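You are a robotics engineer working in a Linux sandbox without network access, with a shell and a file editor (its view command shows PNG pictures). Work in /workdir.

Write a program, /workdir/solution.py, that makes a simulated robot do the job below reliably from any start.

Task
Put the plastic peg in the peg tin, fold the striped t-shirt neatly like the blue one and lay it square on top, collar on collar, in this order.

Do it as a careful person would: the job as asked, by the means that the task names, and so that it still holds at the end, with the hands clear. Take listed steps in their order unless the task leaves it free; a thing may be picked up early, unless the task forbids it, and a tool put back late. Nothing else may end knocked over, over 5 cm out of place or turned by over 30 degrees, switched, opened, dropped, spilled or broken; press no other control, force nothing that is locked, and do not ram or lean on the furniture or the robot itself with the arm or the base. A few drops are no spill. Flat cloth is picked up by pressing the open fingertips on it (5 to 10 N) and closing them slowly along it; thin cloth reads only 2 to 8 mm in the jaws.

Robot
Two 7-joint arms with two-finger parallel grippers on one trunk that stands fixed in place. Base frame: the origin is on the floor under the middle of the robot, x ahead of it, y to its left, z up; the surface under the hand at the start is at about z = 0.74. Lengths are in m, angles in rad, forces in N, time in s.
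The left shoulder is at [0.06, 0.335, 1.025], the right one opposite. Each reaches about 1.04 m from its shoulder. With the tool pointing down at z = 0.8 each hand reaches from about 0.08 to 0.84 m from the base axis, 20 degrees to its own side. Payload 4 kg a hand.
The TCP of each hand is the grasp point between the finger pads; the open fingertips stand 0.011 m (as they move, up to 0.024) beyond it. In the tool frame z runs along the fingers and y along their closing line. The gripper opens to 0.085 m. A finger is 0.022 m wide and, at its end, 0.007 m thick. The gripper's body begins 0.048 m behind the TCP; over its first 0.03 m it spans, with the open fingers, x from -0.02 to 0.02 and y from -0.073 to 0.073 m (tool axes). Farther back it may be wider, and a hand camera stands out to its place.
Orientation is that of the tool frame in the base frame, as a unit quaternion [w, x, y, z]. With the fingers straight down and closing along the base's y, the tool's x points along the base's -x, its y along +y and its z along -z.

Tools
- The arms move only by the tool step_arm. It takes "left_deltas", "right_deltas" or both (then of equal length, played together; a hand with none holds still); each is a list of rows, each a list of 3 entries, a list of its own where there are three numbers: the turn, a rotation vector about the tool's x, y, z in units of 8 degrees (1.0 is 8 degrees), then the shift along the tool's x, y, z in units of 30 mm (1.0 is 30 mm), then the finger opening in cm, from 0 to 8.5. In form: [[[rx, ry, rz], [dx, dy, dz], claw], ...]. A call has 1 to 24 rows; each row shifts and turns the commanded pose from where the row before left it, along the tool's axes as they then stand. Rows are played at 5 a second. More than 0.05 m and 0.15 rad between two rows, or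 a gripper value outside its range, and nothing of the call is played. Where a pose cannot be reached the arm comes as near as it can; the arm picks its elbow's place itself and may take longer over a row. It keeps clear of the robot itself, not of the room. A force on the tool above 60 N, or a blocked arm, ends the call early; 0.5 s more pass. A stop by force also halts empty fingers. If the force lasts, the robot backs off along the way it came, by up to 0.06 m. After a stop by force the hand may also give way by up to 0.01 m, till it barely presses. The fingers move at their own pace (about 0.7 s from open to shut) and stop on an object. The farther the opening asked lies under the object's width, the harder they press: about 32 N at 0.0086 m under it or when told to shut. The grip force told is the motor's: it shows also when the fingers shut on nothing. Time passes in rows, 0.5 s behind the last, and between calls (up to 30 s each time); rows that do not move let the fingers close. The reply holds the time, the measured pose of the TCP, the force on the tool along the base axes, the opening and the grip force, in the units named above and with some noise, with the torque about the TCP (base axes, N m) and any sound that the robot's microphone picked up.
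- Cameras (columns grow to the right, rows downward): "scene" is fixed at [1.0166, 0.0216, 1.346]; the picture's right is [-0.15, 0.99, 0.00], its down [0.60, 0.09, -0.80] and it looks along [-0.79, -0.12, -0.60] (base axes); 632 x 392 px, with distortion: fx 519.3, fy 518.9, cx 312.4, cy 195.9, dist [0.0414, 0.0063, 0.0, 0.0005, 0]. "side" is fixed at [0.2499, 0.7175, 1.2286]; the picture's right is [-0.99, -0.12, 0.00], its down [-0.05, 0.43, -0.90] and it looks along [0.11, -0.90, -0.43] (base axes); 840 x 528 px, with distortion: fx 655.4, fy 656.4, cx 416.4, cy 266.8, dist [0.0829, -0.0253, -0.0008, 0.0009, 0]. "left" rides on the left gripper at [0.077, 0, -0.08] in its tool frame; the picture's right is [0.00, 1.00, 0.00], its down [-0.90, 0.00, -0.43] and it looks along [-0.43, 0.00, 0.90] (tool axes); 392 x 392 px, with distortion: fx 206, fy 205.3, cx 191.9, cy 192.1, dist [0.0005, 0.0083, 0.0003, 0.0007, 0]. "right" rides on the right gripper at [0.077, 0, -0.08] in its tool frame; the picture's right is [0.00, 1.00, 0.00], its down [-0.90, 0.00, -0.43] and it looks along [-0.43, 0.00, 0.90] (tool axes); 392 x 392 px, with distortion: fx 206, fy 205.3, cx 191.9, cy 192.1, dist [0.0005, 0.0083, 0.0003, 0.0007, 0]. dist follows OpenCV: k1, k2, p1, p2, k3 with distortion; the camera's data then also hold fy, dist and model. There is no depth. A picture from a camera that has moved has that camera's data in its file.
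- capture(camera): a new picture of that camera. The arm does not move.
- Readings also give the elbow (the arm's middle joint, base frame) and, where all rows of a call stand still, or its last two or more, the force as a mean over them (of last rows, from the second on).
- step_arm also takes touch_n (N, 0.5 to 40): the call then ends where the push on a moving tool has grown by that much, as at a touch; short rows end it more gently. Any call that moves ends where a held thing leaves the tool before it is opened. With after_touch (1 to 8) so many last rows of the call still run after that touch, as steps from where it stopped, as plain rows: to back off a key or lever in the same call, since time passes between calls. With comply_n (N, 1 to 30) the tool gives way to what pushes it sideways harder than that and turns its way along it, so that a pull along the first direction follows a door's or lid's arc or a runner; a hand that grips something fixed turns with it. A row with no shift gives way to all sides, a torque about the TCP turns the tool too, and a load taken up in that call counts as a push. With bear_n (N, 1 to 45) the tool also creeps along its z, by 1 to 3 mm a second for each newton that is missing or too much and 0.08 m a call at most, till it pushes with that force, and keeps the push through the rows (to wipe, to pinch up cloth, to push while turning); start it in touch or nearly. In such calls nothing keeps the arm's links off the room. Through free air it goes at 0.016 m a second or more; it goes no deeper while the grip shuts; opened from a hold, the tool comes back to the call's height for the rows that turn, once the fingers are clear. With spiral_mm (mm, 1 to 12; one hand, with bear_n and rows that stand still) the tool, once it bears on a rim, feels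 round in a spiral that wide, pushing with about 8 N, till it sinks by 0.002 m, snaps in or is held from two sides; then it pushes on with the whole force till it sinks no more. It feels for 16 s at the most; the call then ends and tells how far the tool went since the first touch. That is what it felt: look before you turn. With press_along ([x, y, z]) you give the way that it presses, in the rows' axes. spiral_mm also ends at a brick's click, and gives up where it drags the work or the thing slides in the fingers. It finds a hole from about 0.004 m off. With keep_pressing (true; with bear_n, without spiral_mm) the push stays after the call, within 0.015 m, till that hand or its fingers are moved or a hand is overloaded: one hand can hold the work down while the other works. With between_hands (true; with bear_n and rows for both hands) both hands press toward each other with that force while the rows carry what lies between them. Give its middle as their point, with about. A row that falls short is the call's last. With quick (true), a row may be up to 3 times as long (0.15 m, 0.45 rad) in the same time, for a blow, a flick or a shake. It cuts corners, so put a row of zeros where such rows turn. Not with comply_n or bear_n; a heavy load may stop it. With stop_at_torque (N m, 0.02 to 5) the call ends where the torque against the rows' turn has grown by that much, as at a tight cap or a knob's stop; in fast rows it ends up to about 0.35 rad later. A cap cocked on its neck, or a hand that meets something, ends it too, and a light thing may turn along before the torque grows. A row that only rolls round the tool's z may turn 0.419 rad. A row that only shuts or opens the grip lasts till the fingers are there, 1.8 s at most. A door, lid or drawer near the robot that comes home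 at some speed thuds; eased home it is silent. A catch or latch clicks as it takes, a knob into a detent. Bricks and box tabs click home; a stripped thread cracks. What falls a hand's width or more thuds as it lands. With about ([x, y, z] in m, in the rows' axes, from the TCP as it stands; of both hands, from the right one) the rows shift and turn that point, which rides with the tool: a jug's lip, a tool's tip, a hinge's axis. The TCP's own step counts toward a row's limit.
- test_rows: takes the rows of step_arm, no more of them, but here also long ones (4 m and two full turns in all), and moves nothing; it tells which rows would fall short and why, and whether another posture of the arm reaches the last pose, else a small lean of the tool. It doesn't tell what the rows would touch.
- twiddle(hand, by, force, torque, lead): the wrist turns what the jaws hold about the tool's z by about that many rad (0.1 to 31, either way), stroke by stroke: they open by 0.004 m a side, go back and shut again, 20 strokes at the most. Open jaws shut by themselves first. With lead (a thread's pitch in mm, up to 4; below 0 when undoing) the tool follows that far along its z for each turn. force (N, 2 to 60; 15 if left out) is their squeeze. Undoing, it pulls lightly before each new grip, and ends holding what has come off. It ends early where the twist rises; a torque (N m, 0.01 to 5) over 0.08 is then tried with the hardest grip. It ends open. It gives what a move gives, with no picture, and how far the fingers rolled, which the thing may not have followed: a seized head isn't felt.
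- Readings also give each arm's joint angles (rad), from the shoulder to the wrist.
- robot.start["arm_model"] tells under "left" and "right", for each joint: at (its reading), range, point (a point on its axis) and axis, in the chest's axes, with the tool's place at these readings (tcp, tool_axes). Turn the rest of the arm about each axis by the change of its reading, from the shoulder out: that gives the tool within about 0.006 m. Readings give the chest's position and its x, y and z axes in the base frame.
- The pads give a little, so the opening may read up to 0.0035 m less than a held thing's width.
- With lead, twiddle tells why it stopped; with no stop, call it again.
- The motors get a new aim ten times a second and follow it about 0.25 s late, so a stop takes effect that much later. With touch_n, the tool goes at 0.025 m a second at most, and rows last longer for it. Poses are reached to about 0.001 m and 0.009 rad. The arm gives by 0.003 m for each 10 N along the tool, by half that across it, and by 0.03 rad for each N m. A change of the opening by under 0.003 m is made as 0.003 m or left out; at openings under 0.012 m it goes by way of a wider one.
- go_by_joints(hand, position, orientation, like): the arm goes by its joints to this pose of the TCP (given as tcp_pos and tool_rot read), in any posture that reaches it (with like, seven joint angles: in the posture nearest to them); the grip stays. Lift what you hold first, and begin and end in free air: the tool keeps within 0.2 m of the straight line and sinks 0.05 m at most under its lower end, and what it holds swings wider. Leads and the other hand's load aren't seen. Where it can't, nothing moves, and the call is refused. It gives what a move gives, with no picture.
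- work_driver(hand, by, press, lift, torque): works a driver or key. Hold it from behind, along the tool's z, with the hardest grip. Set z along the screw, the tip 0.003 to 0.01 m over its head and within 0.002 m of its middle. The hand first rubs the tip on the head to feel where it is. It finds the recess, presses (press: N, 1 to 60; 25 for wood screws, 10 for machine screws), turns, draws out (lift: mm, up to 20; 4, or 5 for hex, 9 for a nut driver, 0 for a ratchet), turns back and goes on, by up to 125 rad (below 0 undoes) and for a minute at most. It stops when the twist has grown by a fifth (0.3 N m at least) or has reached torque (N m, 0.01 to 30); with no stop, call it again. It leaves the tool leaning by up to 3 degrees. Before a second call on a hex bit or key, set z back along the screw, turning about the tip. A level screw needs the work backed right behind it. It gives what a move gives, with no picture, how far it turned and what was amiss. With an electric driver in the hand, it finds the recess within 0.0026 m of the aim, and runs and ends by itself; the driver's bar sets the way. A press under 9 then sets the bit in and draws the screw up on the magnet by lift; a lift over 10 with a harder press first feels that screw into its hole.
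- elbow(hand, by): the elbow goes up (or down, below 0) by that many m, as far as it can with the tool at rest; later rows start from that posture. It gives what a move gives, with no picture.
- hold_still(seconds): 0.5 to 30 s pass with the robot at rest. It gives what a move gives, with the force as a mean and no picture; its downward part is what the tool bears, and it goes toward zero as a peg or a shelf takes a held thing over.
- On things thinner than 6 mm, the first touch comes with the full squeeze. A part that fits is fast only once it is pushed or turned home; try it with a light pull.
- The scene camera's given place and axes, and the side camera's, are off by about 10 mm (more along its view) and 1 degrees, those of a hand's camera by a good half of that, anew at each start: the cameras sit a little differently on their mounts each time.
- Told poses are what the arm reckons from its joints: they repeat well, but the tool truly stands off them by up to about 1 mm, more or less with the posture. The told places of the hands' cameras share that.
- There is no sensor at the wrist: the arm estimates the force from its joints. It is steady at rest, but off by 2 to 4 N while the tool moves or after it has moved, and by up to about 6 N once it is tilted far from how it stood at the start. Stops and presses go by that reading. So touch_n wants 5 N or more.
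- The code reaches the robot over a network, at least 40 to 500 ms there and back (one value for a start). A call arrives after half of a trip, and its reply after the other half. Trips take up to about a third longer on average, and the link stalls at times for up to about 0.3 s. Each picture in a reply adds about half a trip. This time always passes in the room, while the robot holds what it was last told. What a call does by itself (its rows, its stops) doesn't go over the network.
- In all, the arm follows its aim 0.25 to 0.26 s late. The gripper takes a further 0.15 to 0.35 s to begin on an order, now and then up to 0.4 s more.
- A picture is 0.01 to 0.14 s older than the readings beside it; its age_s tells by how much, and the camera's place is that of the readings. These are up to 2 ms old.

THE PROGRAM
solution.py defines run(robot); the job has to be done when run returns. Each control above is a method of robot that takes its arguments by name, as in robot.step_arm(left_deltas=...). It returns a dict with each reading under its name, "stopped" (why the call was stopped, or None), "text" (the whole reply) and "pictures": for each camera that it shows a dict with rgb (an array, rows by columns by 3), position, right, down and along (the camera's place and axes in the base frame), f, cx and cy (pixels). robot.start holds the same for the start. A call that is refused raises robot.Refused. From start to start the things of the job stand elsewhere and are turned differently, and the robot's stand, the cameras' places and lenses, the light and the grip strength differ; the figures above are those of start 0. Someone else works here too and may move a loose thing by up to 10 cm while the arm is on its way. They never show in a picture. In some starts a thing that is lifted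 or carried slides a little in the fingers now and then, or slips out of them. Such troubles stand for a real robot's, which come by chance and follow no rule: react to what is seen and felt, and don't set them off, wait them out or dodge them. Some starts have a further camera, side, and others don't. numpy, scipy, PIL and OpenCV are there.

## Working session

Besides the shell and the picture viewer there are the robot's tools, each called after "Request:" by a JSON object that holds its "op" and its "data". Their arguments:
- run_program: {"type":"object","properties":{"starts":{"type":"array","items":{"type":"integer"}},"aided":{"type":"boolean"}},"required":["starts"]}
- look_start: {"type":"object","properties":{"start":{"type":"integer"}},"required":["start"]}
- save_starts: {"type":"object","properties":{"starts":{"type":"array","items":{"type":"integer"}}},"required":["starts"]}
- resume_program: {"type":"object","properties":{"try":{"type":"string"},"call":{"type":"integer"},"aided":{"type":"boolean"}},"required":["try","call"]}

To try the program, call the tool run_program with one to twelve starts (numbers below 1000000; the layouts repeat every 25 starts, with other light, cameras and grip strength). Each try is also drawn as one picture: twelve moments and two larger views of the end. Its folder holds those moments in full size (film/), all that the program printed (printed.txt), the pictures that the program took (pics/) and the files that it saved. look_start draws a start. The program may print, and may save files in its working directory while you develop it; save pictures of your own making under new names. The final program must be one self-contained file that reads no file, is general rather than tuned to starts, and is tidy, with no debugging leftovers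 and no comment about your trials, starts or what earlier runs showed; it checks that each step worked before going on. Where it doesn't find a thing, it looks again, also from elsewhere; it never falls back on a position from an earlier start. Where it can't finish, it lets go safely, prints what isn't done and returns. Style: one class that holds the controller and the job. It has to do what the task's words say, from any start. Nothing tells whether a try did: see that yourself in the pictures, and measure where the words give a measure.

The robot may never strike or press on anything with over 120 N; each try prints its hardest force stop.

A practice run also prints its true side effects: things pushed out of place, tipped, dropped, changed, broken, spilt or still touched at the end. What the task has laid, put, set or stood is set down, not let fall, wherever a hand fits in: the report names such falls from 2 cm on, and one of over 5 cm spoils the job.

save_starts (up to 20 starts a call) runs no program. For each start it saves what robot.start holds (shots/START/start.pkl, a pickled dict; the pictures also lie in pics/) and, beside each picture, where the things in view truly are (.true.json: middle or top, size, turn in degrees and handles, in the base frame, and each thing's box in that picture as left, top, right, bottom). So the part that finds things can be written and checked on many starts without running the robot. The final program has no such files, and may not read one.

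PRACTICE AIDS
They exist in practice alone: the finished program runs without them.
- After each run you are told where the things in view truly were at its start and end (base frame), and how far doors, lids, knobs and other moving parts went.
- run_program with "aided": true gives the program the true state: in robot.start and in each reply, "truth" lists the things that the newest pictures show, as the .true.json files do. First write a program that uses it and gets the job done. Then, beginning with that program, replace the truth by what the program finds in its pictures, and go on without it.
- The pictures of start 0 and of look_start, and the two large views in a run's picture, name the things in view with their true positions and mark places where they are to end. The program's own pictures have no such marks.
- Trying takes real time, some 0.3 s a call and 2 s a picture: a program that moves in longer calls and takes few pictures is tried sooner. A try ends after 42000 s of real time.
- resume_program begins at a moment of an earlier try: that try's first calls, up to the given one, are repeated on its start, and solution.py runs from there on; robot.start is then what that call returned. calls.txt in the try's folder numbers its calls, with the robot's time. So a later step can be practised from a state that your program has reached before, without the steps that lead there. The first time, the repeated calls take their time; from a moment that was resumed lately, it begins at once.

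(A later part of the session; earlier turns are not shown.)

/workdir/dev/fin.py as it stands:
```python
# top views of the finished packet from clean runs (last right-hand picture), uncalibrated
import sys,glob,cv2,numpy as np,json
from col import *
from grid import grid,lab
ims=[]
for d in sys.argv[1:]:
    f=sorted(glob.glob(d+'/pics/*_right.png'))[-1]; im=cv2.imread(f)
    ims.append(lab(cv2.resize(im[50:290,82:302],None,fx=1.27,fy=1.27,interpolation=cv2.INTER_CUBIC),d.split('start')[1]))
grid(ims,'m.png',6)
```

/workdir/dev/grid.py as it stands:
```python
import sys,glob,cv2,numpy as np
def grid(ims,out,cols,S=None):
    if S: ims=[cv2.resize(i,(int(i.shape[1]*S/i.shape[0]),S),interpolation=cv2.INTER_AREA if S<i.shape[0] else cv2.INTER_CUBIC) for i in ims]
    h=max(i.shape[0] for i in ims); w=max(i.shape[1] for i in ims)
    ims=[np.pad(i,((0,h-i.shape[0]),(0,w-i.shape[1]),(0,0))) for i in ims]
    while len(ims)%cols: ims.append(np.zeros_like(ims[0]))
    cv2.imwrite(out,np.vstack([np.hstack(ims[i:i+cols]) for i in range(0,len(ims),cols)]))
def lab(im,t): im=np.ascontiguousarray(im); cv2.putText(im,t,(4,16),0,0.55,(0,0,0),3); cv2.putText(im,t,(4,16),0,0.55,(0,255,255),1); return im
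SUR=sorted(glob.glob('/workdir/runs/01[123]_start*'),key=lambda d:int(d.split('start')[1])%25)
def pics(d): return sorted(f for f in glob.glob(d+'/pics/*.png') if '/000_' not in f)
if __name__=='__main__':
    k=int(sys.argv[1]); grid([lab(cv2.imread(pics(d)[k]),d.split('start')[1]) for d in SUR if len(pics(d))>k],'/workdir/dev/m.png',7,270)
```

Request:
{"op": "run_program", "data": {"starts": [212,213,214,215,216,217,218,219,220,221,222,223]}}

```text
start 212: the program ran to its end; ended at 196 s after 93 calls; force stops 0; side effects: none; picture: runs/027_start212/film.png
truly, at the start (base frame, m): plastic peg middle [0.434, 0.123, 0.748], turned 91.0 degrees; peg tin top [0.554, 0.166, 0.744], turned -87.0 degrees; striped t-shirt middle [0.528, -0.185, 0.742], its own corners (two of the hem, then the upper outer ends) [[0.287, -0.032, 0.742], [0.307, -0.365, 0.742], [0.657, -0.43, 0.743], [0.628, 0.074, 0.743]], the middle of its top edge [0.731, -0.173, 0.742], 100% lying open; peg tin middle [0.554, 0.166, 0.76], turned -87.0 degrees; washing basket middle [0.87, 0.26, 0.81], turned -90.0 degrees
truly, at the end (base frame, m): plastic peg middle [0.551, 0.165, 0.752], turned -178.0 degrees; peg tin top [0.554, 0.166, 0.744], turned -87.0 degrees; striped t-shirt middle [0.535, -0.587, 0.796], its own corners (two of the hem, then the upper outer ends) [[0.643, -0.596, 0.789], [0.624, -0.663, 0.789], [0.594, -0.545, 0.802], [0.569, -0.653, 0.802]], the middle of its top edge [0.641, -0.614, 0.79], 26% lying open; folded blue t-shirt middle [0.547, -0.589, 0.771], turned -105.0 degrees; peg tin middle [0.554, 0.166, 0.76], turned -87.0 degrees; folded red t-shirt middle [0.545, -0.591, 0.75], turned -106.0 degrees
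The shirt is within 0.5 cm of the pile's size, 0.9 cm of its edges and 2 degrees of square; 0.4 cm stick out.
The job is done.

start 213: the program ran to its end; ended at 197 s after 93 calls; force stops 0; side effects: none; picture: runs/027_start213/film.png
truly, at the start (base frame, m): plastic peg middle [0.466, 0.13, 0.748], turned -103.0 degrees; peg tin top [0.579, 0.231, 0.744], turned -94.0 degrees; striped t-shirt middle [0.643, -0.115, 0.742], its own corners (two of the hem, then the upper outer ends) [[0.403, 0.039, 0.742], [0.42, -0.293, 0.742], [0.771, -0.361, 0.743], [0.745, 0.143, 0.743]], the middle of its top edge [0.846, -0.104, 0.742], 100% lying open; peg tin middle [0.579, 0.231, 0.76], turned -94.0 degrees
truly, at the end (base frame, m): plastic peg middle [0.578, 0.23, 0.752], turned -4.0 degrees; peg tin top [0.579, 0.231, 0.744], turned -94.0 degrees; striped t-shirt middle [0.596, -0.534, 0.797], its own corners (two of the hem, then the upper outer ends) [[0.704, -0.528, 0.792], [0.687, -0.588, 0.787], [0.648, -0.483, 0.797], [0.635, -0.593, 0.807]], the middle of its top edge [0.707, -0.541, 0.789], 26% lying open; folded blue t-shirt middle [0.607, -0.541, 0.771], turned -98.0 degrees; peg tin middle [0.579, 0.231, 0.76], turned -94.0 degrees; folded red t-shirt middle [0.608, -0.546, 0.75], turned -105.0 degrees
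The shirt is within 0.3 cm of the pile's size, 0.8 cm of its edges and 1 degrees of square; 0.3 cm stick out.
The job is done.

start 214: the program ran to its end; ended at 185 s after 99 calls; force stops 0; side effects: none; picture: runs/027_start214/film.png
truly, at the start (base frame, m): plastic peg middle [0.29, 0.195, 0.748], turned 13.0 degrees; peg tin top [0.443, 0.296, 0.744], turned -112.0 degrees; striped t-shirt middle [0.493, -0.065, 0.742], its own corners (two of the hem, then the upper outer ends) [[0.253, 0.089, 0.742], [0.271, -0.243, 0.742], [0.621, -0.311, 0.743], [0.595, 0.193, 0.743]], the middle of its top edge [0.696, -0.054, 0.742], 100% lying open; peg tin middle [0.443, 0.296, 0.76], turned -112.0 degrees; washing basket middle [0.82, 0.36, 0.81], turned -90.0 degrees
truly, at the end (base frame, m): plastic peg middle [0.445, 0.288, 0.752], turned -20.0 degrees; peg tin top [0.443, 0.296, 0.744], turned -112.0 degrees; striped t-shirt middle [0.429, -0.49, 0.797], its own corners (two of the hem, then the upper outer ends) [[0.538, -0.496, 0.787], [0.51, -0.565, 0.79], [0.489, -0.477, 0.805], [0.449, -0.551, 0.806]], the middle of its top edge [0.519, -0.549, 0.786], 28% lying open; folded blue t-shirt middle [0.434, -0.493, 0.771], turned -117.0 degrees; folded red t-shirt middle [0.43, -0.489, 0.75], turned -119.0 degrees; peg tin middle [0.443, 0.296, 0.76], turned -112.0 degrees; olive soap middle [0.825, -0.6, 0.77], turned -75.0 degrees
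The shirt is within 1.3 cm of the pile's size, 1.2 cm of its edges and 1 degrees of square; 0.5 cm stick out.
The job is done.

start 215: the program ran to its end; ended at 194 s after 95 calls; force stops 0; side effects: none; picture: runs/027_start215/film.png
truly, at the start (base frame, m): plastic peg middle [0.404, 0.031, 0.748], turned 3.0 degrees; peg tin top [0.574, 0.173, 0.744], turned -91.0 degrees; striped t-shirt middle [0.593, -0.215, 0.742], its own corners (two of the hem, then the upper outer ends) [[0.353, -0.061, 0.742], [0.37, -0.393, 0.742], [0.721, -0.461, 0.743], [0.695, 0.043, 0.743]], the middle of its top edge [0.796, -0.204, 0.742], 100% lying open; peg tin middle [0.574, 0.173, 0.76], turned -91.0 degrees
truly, at the end (base frame, m): plastic peg middle [0.576, 0.172, 0.752], turned -1.0 degrees; peg tin top [0.574, 0.173, 0.744], turned -91.0 degrees; striped t-shirt middle [0.596, -0.644, 0.798], its own corners (two of the hem, then the upper outer ends) [[0.692, -0.592, 0.792], [0.703, -0.692, 0.783], [0.643, -0.589, 0.808], [0.641, -0.697, 0.803]], the middle of its top edge [0.707, -0.648, 0.783], 26% lying open; peg tin middle [0.574, 0.173, 0.76], turned -91.0 degrees; folded blue t-shirt middle [0.603, -0.646, 0.771], turned -90.0 degrees; folded red t-shirt middle [0.603, -0.647, 0.75], turned -91.0 degrees
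The shirt is within 0.3 cm of the pile's size, 0.3 cm of its edges and 0 degrees of square; 0.3 cm stick out.
The job is done.

start 216: the program ran to its end; ended at 216 s after 102 calls; force stops 0; side effects: none; picture: runs/027_start216/film.png
truly, at the start (base frame, m): plastic peg middle [0.442, -0.018, 0.748], turned 30.0 degrees; peg tin top [0.664, 0.144, 0.744], turned -88.0 degrees; striped t-shirt middle [0.643, -0.215, 0.742], its own corners (two of the hem, then the upper outer ends) [[0.403, -0.061, 0.742], [0.421, -0.393, 0.742], [0.771, -0.461, 0.743], [0.745, 0.043, 0.743]], the middle of its top edge [0.846, -0.204, 0.742], 100% lying open; peg tin middle [0.664, 0.144, 0.76], turned -88.0 degrees
truly, at the end (base frame, m): plastic peg middle [0.665, 0.142, 0.752], turned 2.0 degrees; peg tin top [0.664, 0.144, 0.744], turned -88.0 degrees; striped t-shirt middle [0.599, -0.591, 0.798], its own corners (two of the hem, then the upper outer ends) [[0.702, -0.578, 0.786], [0.693, -0.639, 0.783], [0.648, -0.543, 0.807], [0.649, -0.64, 0.805]], the middle of its top edge [0.708, -0.597, 0.783], 26% lying open; peg tin middle [0.664, 0.144, 0.76], turned -88.0 degrees; folded blue t-shirt middle [0.609, -0.595, 0.771], turned -96.0 degrees; folded red t-shirt middle [0.608, -0.599, 0.75], turned -96.0 degrees; washing basket middle [0.97, 0.21, 0.81], turned -90.0 degrees
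The shirt is within 0.3 cm of the pile's size, 0.2 cm of its edges and 0 degrees of square; 0.2 cm stick out.
The job is done.

start 217: the program ran to its end; ended at 188 s after 93 calls; force stops 0; side effects: none; picture: runs/027_start217/film.png
truly, at the start (base frame, m): plastic peg middle [0.555, 0.066, 0.748], turned 8.0 degrees; peg tin top [0.636, 0.207, 0.744], turned -91.0 degrees; striped t-shirt middle [0.643, -0.165, 0.742], its own corners (two of the hem, then the upper outer ends) [[0.403, -0.011, 0.742], [0.421, -0.343, 0.742], [0.771, -0.411, 0.743], [0.745, 0.093, 0.743]], the middle of its top edge [0.846, -0.154, 0.742], 100% lying open; peg tin middle [0.636, 0.207, 0.76], turned -91.0 degrees
truly, at the end (base frame, m): plastic peg middle [0.632, 0.206, 0.752], turned -2.0 degrees; peg tin top [0.636, 0.207, 0.744], turned -91.0 degrees; striped t-shirt middle [0.565, -0.594, 0.799], its own corners (two of the hem, then the upper outer ends) [[0.667, -0.619, 0.79], [0.634, -0.678, 0.787], [0.625, -0.568, 0.804], [0.594, -0.65, 0.812]], the middle of its top edge [0.666, -0.639, 0.784], 27% lying open; peg tin middle [0.636, 0.207, 0.76], turned -91.0 degrees; folded blue t-shirt middle [0.573, -0.599, 0.771], turned -113.0 degrees; folded red t-shirt middle [0.573, -0.597, 0.75], turned -119.0 degrees
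The shirt is within 0.5 cm of the pile's size, 0.4 cm of its edges and 1 degrees of square; 0.2 cm stick out.
The job is done.

start 218: the program ran to its end; ended at 180 s after 93 calls; force stops 0; side effects: none; picture: runs/027_start218/film.png
truly, at the start (base frame, m): plastic peg middle [0.453, 0.0, 0.748], turned 22.0 degrees; peg tin top [0.535, 0.165, 0.744], turned -119.0 degrees; striped t-shirt middle [0.543, -0.215, 0.742], its own corners (two of the hem, then the upper outer ends) [[0.303, -0.061, 0.742], [0.32, -0.393, 0.742], [0.671, -0.461, 0.743], [0.645, 0.043, 0.743]], the middle of its top edge [0.746, -0.204, 0.742], 100% lying open; peg tin middle [0.535, 0.165, 0.76], turned -119.0 degrees; folded blue t-shirt middle [0.547, -0.638, 0.771], turned -78.0 degrees; folded red t-shirt middle [0.546, -0.629, 0.75], turned -80.0 degrees
truly, at the end (base frame, m): plastic peg middle [0.538, 0.163, 0.752], turned -29.0 degrees; peg tin top [0.535, 0.165, 0.744], turned -119.0 degrees; striped t-shirt middle [0.537, -0.632, 0.797], its own corners (two of the hem, then the upper outer ends) [[0.634, -0.586, 0.79], [0.65, -0.647, 0.787], [0.556, -0.576, 0.795], [0.595, -0.686, 0.801]], the middle of its top edge [0.647, -0.61, 0.787], 26% lying open; peg tin middle [0.535, 0.165, 0.76], turned -119.0 degrees; folded blue t-shirt middle [0.547, -0.634, 0.771], turned -80.0 degrees; folded red t-shirt middle [0.547, -0.629, 0.75], turned -80.0 degrees
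The shirt is within 0.5 cm of the pile's size, 0.8 cm of its edges and 1 degrees of square; 0.2 cm stick out.
The job is done.

start 219: the program ran to its end; ended at 198 s after 93 calls; force stops 0; side effects: none; picture: runs/027_start219/film.png
truly, at the start (base frame, m): plastic peg middle [0.373, 0.142, 0.748], turned 109.0 degrees; peg tin top [0.551, 0.152, 0.744], turned -81.0 degrees; striped t-shirt middle [0.593, -0.165, 0.742], its own corners (two of the hem, then the upper outer ends) [[0.353, -0.011, 0.742], [0.37, -0.343, 0.742], [0.721, -0.411, 0.743], [0.695, 0.093, 0.743]], the middle of its top edge [0.796, -0.154, 0.742], 100% lying open; peg tin middle [0.551, 0.152, 0.76], turned -81.0 degrees
truly, at the end (base frame, m): plastic peg middle [0.543, 0.151, 0.752], turned -171.0 degrees; peg tin top [0.551, 0.152, 0.744], turned -81.0 degrees; striped t-shirt middle [0.567, -0.569, 0.798], its own corners (two of the hem, then the upper outer ends) [[0.636, -0.48, 0.783], [0.676, -0.56, 0.792], [0.578, -0.497, 0.806], [0.636, -0.597, 0.802]], the middle of its top edge [0.671, -0.533, 0.783], 26% lying open; folded blue t-shirt middle [0.581, -0.57, 0.771], turned -68.0 degrees; peg tin middle [0.551, 0.152, 0.76], turned -81.0 degrees; folded red t-shirt middle [0.579, -0.573, 0.75], turned -68.0 degrees
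The shirt is within 0.4 cm of the pile's size, 0.8 cm of its edges and 2 degrees of square; 0.2 cm stick out.
The job is done.

start 220: the program ran to its end; ended at 209 s after 93 calls; force stops 0; side effects: none; picture: runs/027_start220/film.png
truly, at the start (base frame, m): plastic peg middle [0.386, 0.074, 0.748], turned 13.0 degrees; peg tin top [0.602, 0.136, 0.744], turned -65.0 degrees; striped t-shirt middle [0.543, -0.215, 0.742], its own corners (two of the hem, then the upper outer ends) [[0.303, -0.061, 0.742], [0.32, -0.393, 0.742], [0.671, -0.461, 0.743], [0.645, 0.043, 0.743]], the middle of its top edge [0.746, -0.204, 0.742], 100% lying open; peg tin middle [0.602, 0.136, 0.76], turned -65.0 degrees
truly, at the end (base frame, m): plastic peg middle [0.602, 0.135, 0.752], turned 25.0 degrees; peg tin top [0.602, 0.136, 0.744], turned -65.0 degrees; striped t-shirt middle [0.438, -0.642, 0.798], its own corners (two of the hem, then the upper outer ends) [[0.538, -0.596, 0.789], [0.533, -0.677, 0.784], [0.471, -0.577, 0.802], [0.494, -0.684, 0.81]], the middle of its top edge [0.548, -0.621, 0.784], 26% lying open; peg tin middle [0.602, 0.136, 0.76], turned -65.0 degrees; folded blue t-shirt middle [0.448, -0.645, 0.771], turned -82.0 degrees; folded red t-shirt middle [0.446, -0.64, 0.75], turned -82.0 degrees; washing basket middle [0.87, 0.21, 0.81], turned -90.0 degrees
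The shirt is within 0.3 cm of the pile's size, 0.7 cm of its edges and 1 degrees of square; 0.2 cm stick out.
The job is done.

start 221: the program ran to its end; ended at 186 s after 93 calls; force stops 0; side effects: none; picture: runs/027_start221/film.png
truly, at the start (base frame, m): plastic peg middle [0.366, 0.093, 0.748], turned -20.0 degrees; peg tin top [0.522, 0.202, 0.744], turned -109.0 degrees; striped t-shirt middle [0.593, -0.165, 0.742], its own corners (two of the hem, then the upper outer ends) [[0.353, -0.011, 0.742], [0.37, -0.343, 0.742], [0.721, -0.411, 0.743], [0.695, 0.093, 0.743]], the middle of its top edge [0.796, -0.154, 0.742], 100% lying open; peg tin middle [0.522, 0.202, 0.76], turned -109.0 degrees; folded blue t-shirt middle [0.543, -0.539, 0.771], turned -80.0 degrees; folded red t-shirt middle [0.543, -0.529, 0.75], turned -83.0 degrees
truly, at the end (base frame, m): plastic peg middle [0.522, 0.201, 0.752], turned -20.0 degrees; peg tin top [0.522, 0.202, 0.744], turned -109.0 degrees; striped t-shirt middle [0.532, -0.535, 0.797], its own corners (two of the hem, then the upper outer ends) [[0.626, -0.477, 0.792], [0.644, -0.571, 0.786], [0.571, -0.472, 0.806], [0.592, -0.57, 0.801]], the middle of its top edge [0.638, -0.522, 0.783], 26% lying open; folded blue t-shirt middle [0.542, -0.536, 0.771], turned -82.0 degrees; folded red t-shirt middle [0.543, -0.531, 0.75], turned -83.0 degrees; peg tin middle [0.522, 0.202, 0.76], turned -109.0 degrees
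The shirt is within 0.8 cm of the pile's size, 0.7 cm of its edges and 1 degrees of square; 0.4 cm stick out.
The job is done.

start 222: the program ran to its end; ended at 222 s after 93 calls; force stops 0; side effects: none; picture: runs/027_start222/film.png
truly, at the start (base frame, m): plastic peg middle [0.378, 0.031, 0.748], turned 54.0 degrees; peg tin top [0.469, 0.165, 0.744], turned -94.0 degrees; striped t-shirt middle [0.479, -0.209, 0.742], its own corners (two of the hem, then the upper outer ends) [[0.241, -0.052, 0.742], [0.255, -0.385, 0.742], [0.604, -0.456, 0.743], [0.583, 0.048, 0.742]], the middle of its top edge [0.682, -0.201, 0.742], 100% lying open; peg tin middle [0.469, 0.165, 0.76], turned -94.0 degrees
truly, at the end (base frame, m): plastic peg middle [0.466, 0.163, 0.752], turned 177.0 degrees; peg tin top [0.469, 0.165, 0.744], turned -94.0 degrees; striped t-shirt middle [0.463, -0.638, 0.796], its own corners (two of the hem, then the upper outer ends) [[0.575, -0.63, 0.789], [0.554, -0.706, 0.792], [0.524, -0.6, 0.802], [0.497, -0.704, 0.801]], the middle of its top edge [0.567, -0.674, 0.786], 26% lying open; peg tin middle [0.469, 0.165, 0.76], turned -94.0 degrees; folded blue t-shirt middle [0.471, -0.641, 0.771], turned -106.0 degrees; folded red t-shirt middle [0.468, -0.643, 0.75], turned -107.0 degrees
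The shirt is within 0.7 cm of the pile's size, 0.5 cm of its edges and 0 degrees of square; 0.2 cm stick out.
The job is done.

start 223: the program ran to its end; ended at 194 s after 93 calls; force stops 0; side effects: none; picture: runs/027_start223/film.png
truly, at the start (base frame, m): plastic peg middle [0.448, 0.115, 0.748], turned 126.0 degrees; peg tin top [0.654, 0.218, 0.744], turned -83.0 degrees; striped t-shirt middle [0.643, -0.115, 0.742], its own corners (two of the hem, then the upper outer ends) [[0.403, 0.039, 0.742], [0.42, -0.293, 0.742], [0.771, -0.361, 0.743], [0.745, 0.143, 0.743]], the middle of its top edge [0.846, -0.104, 0.742], 100% lying open; peg tin middle [0.654, 0.218, 0.76], turned -83.0 degrees
truly, at the end (base frame, m): plastic peg middle [0.632, 0.216, 0.752], turned -173.0 degrees; peg tin top [0.654, 0.218, 0.744], turned -83.0 degrees; striped t-shirt middle [0.533, -0.511, 0.797], its own corners (two of the hem, then the upper outer ends) [[0.637, -0.463, 0.785], [0.635, -0.539, 0.789], [0.565, -0.45, 0.797], [0.59, -0.562, 0.81]], the middle of its top edge [0.641, -0.504, 0.785], 25% lying open; folded blue t-shirt middle [0.541, -0.515, 0.771], turned -87.0 degrees; folded red t-shirt middle [0.541, -0.514, 0.75], turned -88.0 degrees; peg tin middle [0.654, 0.218, 0.76], turned -83.0 degrees
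The shirt is within 0.1 cm of the pile's size, 0.6 cm of its edges and 2 degrees of square; 0.2 cm stick out.
The job is done.
```

```bash
cd /workdir/dev; python3 fin.py /workdir/runs/027_*; cmp ../solution.py job.py && echo same; for d in /workdir/runs/027_*; do echo $d; cat $d/printed.txt; done
```

```text
same
/workdir/runs/027_start212
The shirt is within 0.5 cm of the pile's size, 0.9 cm of its edges and 2 degrees of square; 0.4 cm stick out.
The job is done.
/workdir/runs/027_start213
The shirt is within 0.3 cm of the pile's size, 0.8 cm of its edges and 1 degrees of square; 0.3 cm stick out.
The job is done.
/workdir/runs/027_start214
The shirt is within 1.3 cm of the pile's size, 1.2 cm of its edges and 1 degrees of square; 0.5 cm stick out.
The job is done.
/workdir/runs/027_start215
The shirt is within 0.3 cm of the pile's size, 0.3 cm of its edges and 0 degrees of square; 0.3 cm stick out.
The job is done.
/workdir/runs/027_start216
The shirt is within 0.3 cm of the pile's size, 0.2 cm of its edges and 0 degrees of square; 0.2 cm stick out.
The job is done.
/workdir/runs/027_start217
The shirt is within 0.5 cm of the pile's size, 0.4 cm of its edges and 1 degrees of square; 0.2 cm stick out.
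The job is done.
/workdir/runs/027_start218
The shirt is within 0.5 cm of the pile's size, 0.8 cm of its edges and 1 degrees of square; 0.2 cm stick out.
The job is done.
/workdir/runs/027_start219
The shirt is within 0.4 cm of the pile's size, 0.8 cm of its edges and 2 degrees of square; 0.2 cm stick out.
The job is done.
/workdir/runs/027_start220
The shirt is within 0.3 cm of the pile's size, 0.7 cm of its edges and 1 degrees of square; 0.2 cm stick out.
The job is done.
/workdir/runs/027_start221
The shirt is within 0.8 cm of the pile's size, 0.7 cm of its edges and 1 degrees of square; 0.4 cm stick out.
The job is done.
/workdir/runs/027_start222
The shirt is within 0.7 cm of the pile's size, 0.5 cm of its edges and 0 degrees of square; 0.2 cm stick out.
The job is done.
/workdir/runs/027_start223
The shirt is within 0.1 cm of the pile's size, 0.6 cm of its edges and 2 degrees of square; 0.2 cm stick out.
The job is done.
```

View /workdir/dev/m.png

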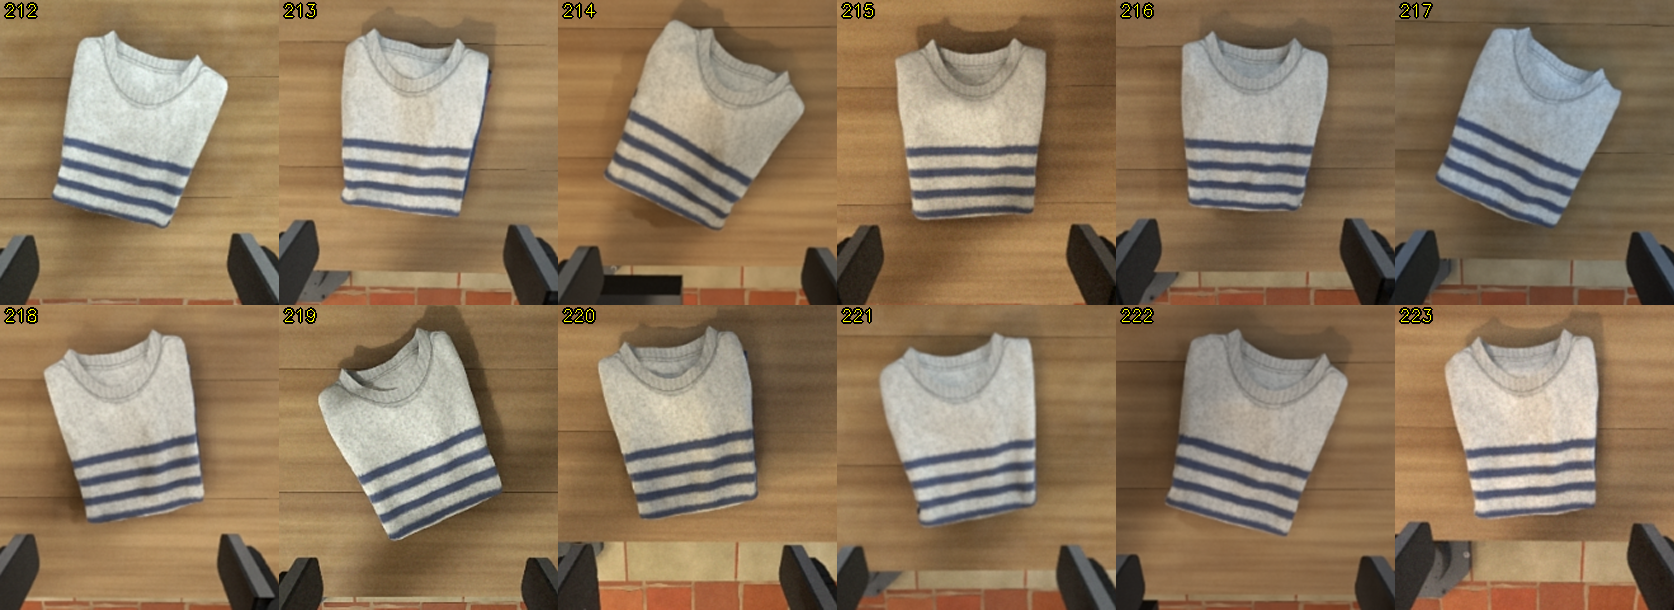

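```bash
cd /workdir/runs; for s in 214 216 215; do echo == $s; diff <(awk '{ $1=""; print }' 027_start212/calls.txt | sed -E 's/[-0-9.]+//g' | cut -c1-50) <(awk '{ $1=""; print }' 027_start$s/calls.txt | sed -E 's/[-0-9.]+//g' | cut -c1-50); done; head -40 027_start216/calls.txt | cut -c1-140
```

```text
== 214
17a18
>   s go_by_joints
19a21
>   s go_by_joints
30a33
>   s go_by_joints
32a36
>   s go_by_joints
78a83
>   s go_by_joints
92a98
>   s go_by_joints
== 216
23a24,27
>   s capture
>   s step_arm
>   s capture
>   s step_arm
45a50,52
>   s step_arm
>   s step_arm
>   s step_arm
87a95,96
>   s step_arm
>   s capture
== 215
23a24,25
>   s capture
>   s step_arm
1 3.0 s step_arm
2 5.0 s step_arm
3 12.5 s go_by_joints
4 18.4 s go_by_joints
5 20.8 s step_arm
6 21.1 s capture
7 25.0 s step_arm
8 25.2 s capture
9 28.9 s step_arm
10 29.2 s capture
11 32.9 s step_arm
12 33.1 s capture
13 36.8 s step_arm
14 37.0 s capture
15 40.6 s step_arm
16 40.9 s capture
17 42.9 s step_arm
18 43.2 s capture
19 44.9 s step_arm
20 45.2 s capture
21 46.5 s step_arm
22 46.8 s capture
23 49.1 s step_arm
24 49.4 s capture
25 51.9 s step_arm
26 52.2 s capture
27 54.1 s step_arm
28 56.8 s step_arm
29 59.2 s step_arm
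30 62.1 s step_arm
31 62.4 s capture
32 66.7 s step_arm
33 68.2 s step_arm
34 70.4 s step_arm
35 70.6 s capture
36 72.2 s step_arm
37 72.5 s capture
38 75.1 s step_arm
39 75.3 s capture
40 80.6 s step_arm
```

View /workdir/runs/027_start216/film.png

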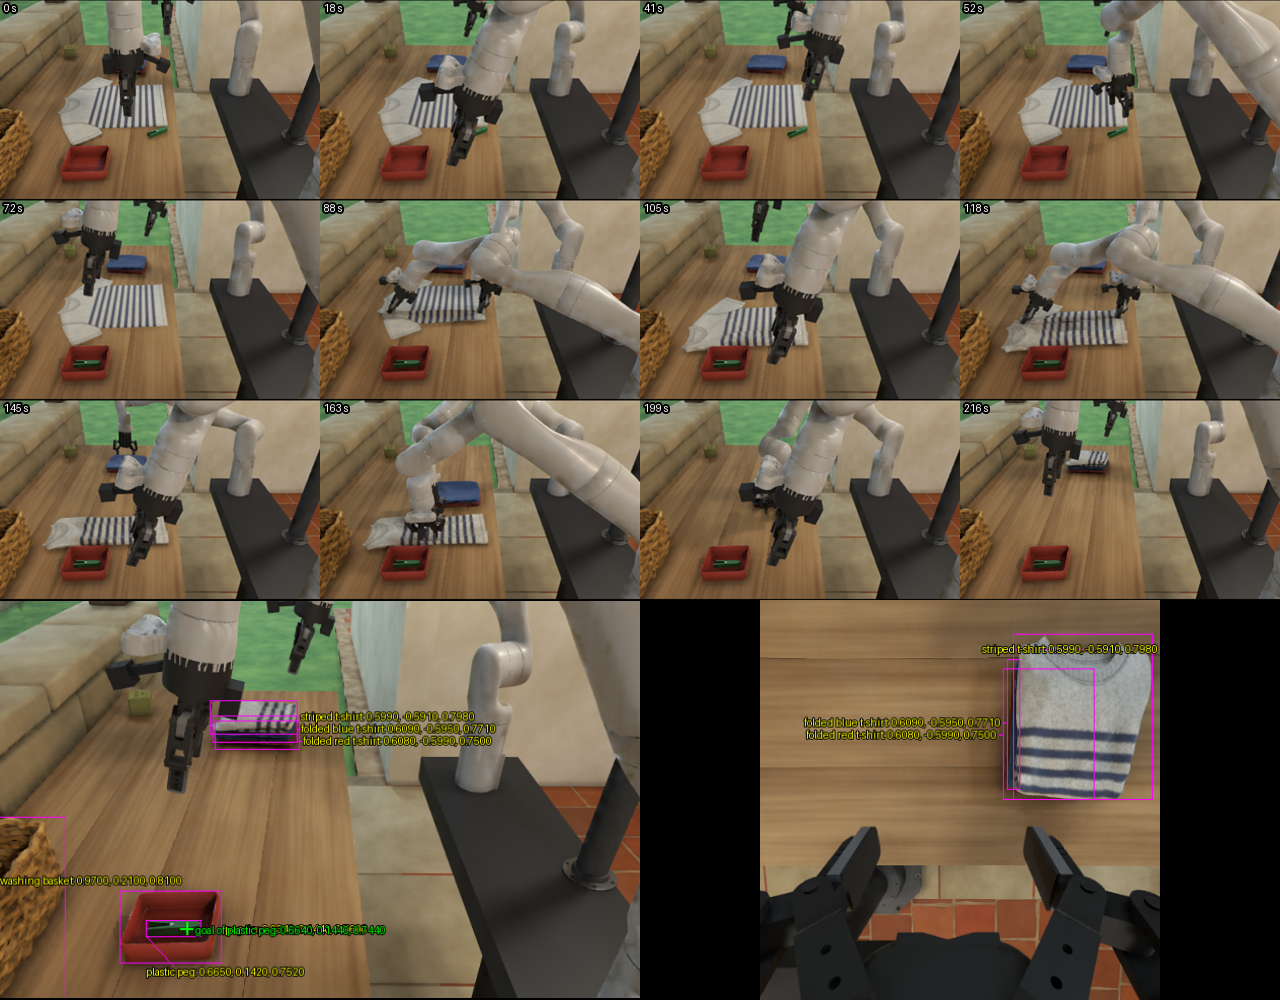

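Request:
{"op": "run_program", "data": {"starts": [224,105]}}

```text
start 224: the program ran to its end; ended at 191 s after 93 calls; force stops 0; side effects: none; picture: runs/028_start224/film.png
truly, at the start (base frame, m): plastic peg middle [0.458, 0.184, 0.748], turned -48.0 degrees; peg tin top [0.596, 0.188, 0.744], turned -98.0 degrees; striped t-shirt middle [0.593, -0.165, 0.742], its own corners (two of the hem, then the upper outer ends) [[0.353, -0.011, 0.742], [0.37, -0.343, 0.742], [0.721, -0.411, 0.743], [0.695, 0.093, 0.743]], the middle of its top edge [0.796, -0.154, 0.742], 100% lying open; peg tin middle [0.596, 0.188, 0.76], turned -98.0 degrees
truly, at the end (base frame, m): plastic peg middle [0.597, 0.187, 0.752], turned -8.0 degrees; peg tin top [0.596, 0.188, 0.744], turned -98.0 degrees; striped t-shirt middle [0.577, -0.566, 0.796], its own corners (two of the hem, then the upper outer ends) [[0.68, -0.536, 0.784], [0.68, -0.617, 0.783], [0.626, -0.505, 0.807], [0.622, -0.621, 0.799]], the middle of its top edge [0.683, -0.56, 0.783], 26% lying open; folded blue t-shirt middle [0.582, -0.567, 0.771], turned -89.0 degrees; peg tin middle [0.596, 0.188, 0.76], turned -98.0 degrees; folded red t-shirt middle [0.583, -0.567, 0.75], turned -89.0 degrees
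The shirt is within 0.7 cm of the pile's size, 0.6 cm of its edges and 1 degrees of square; 0.8 cm stick out.
The job is done.

start 105: the program ran to its end; ended at 228 s after 94 calls; force stops 0; side effects: none; picture: runs/028_start105/film.png
truly, at the start (base frame, m): plastic peg middle [0.316, 0.157, 0.748], turned 45.0 degrees; peg tin top [0.476, 0.141, 0.744], turned -76.0 degrees; striped t-shirt middle [0.468, -0.21, 0.742], its own corners (two of the hem, then the upper outer ends) [[0.228, -0.056, 0.742], [0.246, -0.388, 0.742], [0.596, -0.455, 0.743], [0.569, 0.048, 0.743]], the middle of its top edge [0.671, -0.199, 0.742], 100% lying open; peg tin middle [0.476, 0.141, 0.76], turned -76.0 degrees; washing basket middle [0.82, 0.21, 0.81], turned -90.0 degrees; folded blue t-shirt middle [0.503, -0.653, 0.771], turned -80.0 degrees; folded red t-shirt middle [0.503, -0.644, 0.75], turned -83.0 degrees
truly, at the end (base frame, m): plastic peg middle [0.478, 0.141, 0.752], turned 14.0 degrees; peg tin top [0.475, 0.141, 0.744], turned -76.0 degrees; striped t-shirt middle [0.499, -0.647, 0.797], its own corners (two of the hem, then the upper outer ends) [[0.601, -0.61, 0.791], [0.607, -0.664, 0.79], [0.529, -0.576, 0.802], [0.554, -0.696, 0.804]], the middle of its top edge [0.61, -0.632, 0.789], 26% lying open; peg tin middle [0.475, 0.141, 0.76], turned -76.0 degrees; folded blue t-shirt middle [0.508, -0.649, 0.771], turned -82.0 degrees; folded red t-shirt middle [0.508, -0.644, 0.75], turned -83.0 degrees
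The shirt is within 0.4 cm of the pile's size, 0.6 cm of its edges and 0 degrees of square; 0.2 cm stick out.
The job is done.
```

```bash
cd /workdir/dev; python3 - <<'E'
import glob,cv2,numpy as np
rows=[]
for d in ['/workdir/runs/028_start224','/workdir/runs/028_start105']:
    r=cv2.imread(sorted(glob.glob(d+'/pics/*_right.png'))[-1]); l=cv2.imread(sorted(glob.glob(d+'/pics/*_left.png'))[-1])
    f=cv2.imread(d+'/film.png')[600:1000,:640]
    rows.append(np.hstack([cv2.resize(r[50:290,72:312],(400,400),interpolation=cv2.INTER_CUBIC),cv2.resize(l,(400,400)),f]))
cv2.imwrite('m2.png',np.vstack(rows))
E
cat /workdir/runs/028_*/printed.txt; cmp ../solution.py job_026.py && echo unchanged; grep -nE "open\(|import |truth|start[0-9]" ../solution.py
```

```text
The shirt is within 0.4 cm of the pile's size, 0.6 cm of its edges and 0 degrees of square; 0.2 cm stick out.
The job is done.
The shirt is within 0.7 cm of the pile's size, 0.6 cm of its edges and 1 degrees of square; 0.8 cm stick out.
The job is done.
unchanged
10:from contextlib import contextmanager
12:import cv2
13:import numpy as np
14:from scipy.optimize import least_squares
15:from scipy.spatial import cKDTree
16:from scipy.spatial.transform import Rotation, Slerp
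```

View /workdir/dev/m2.png

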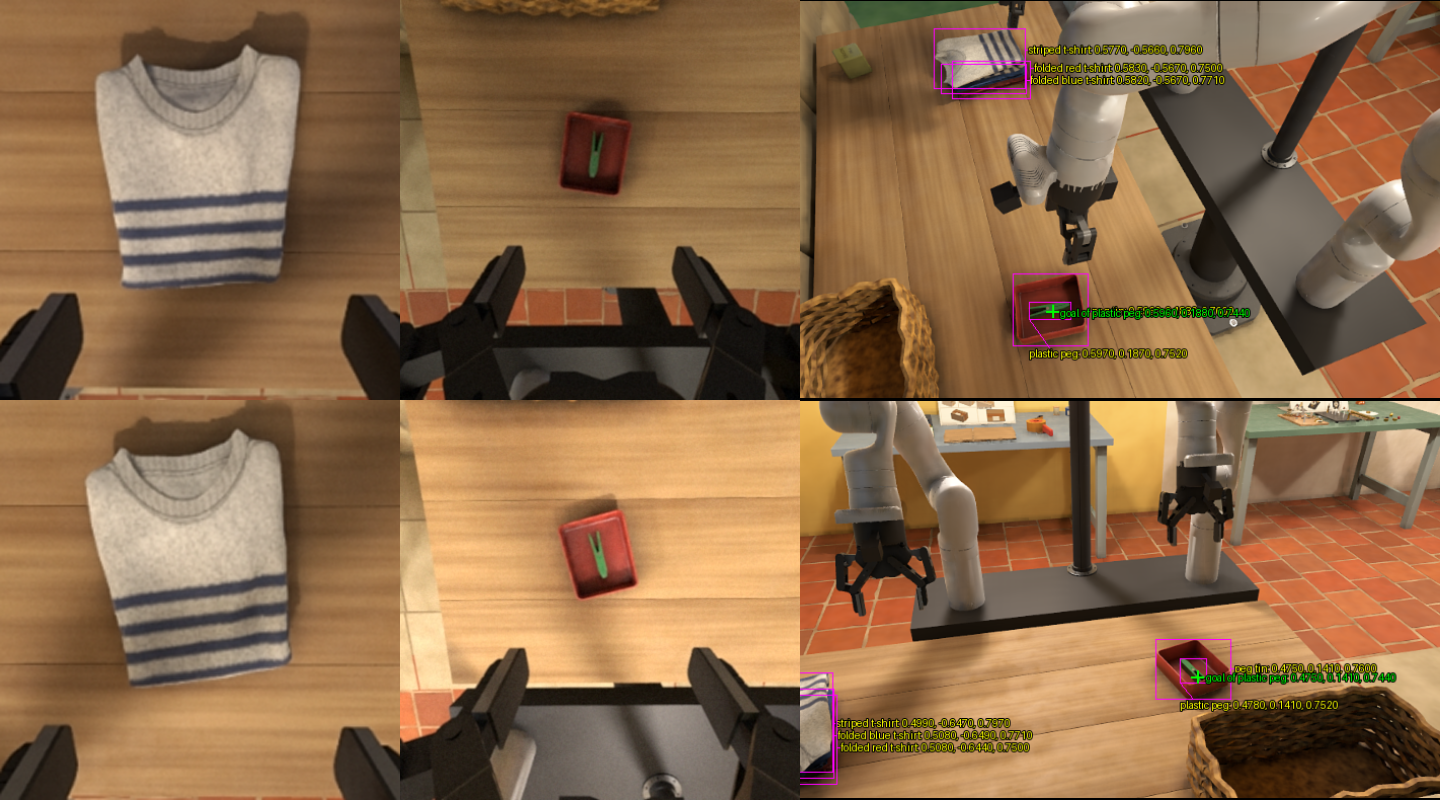

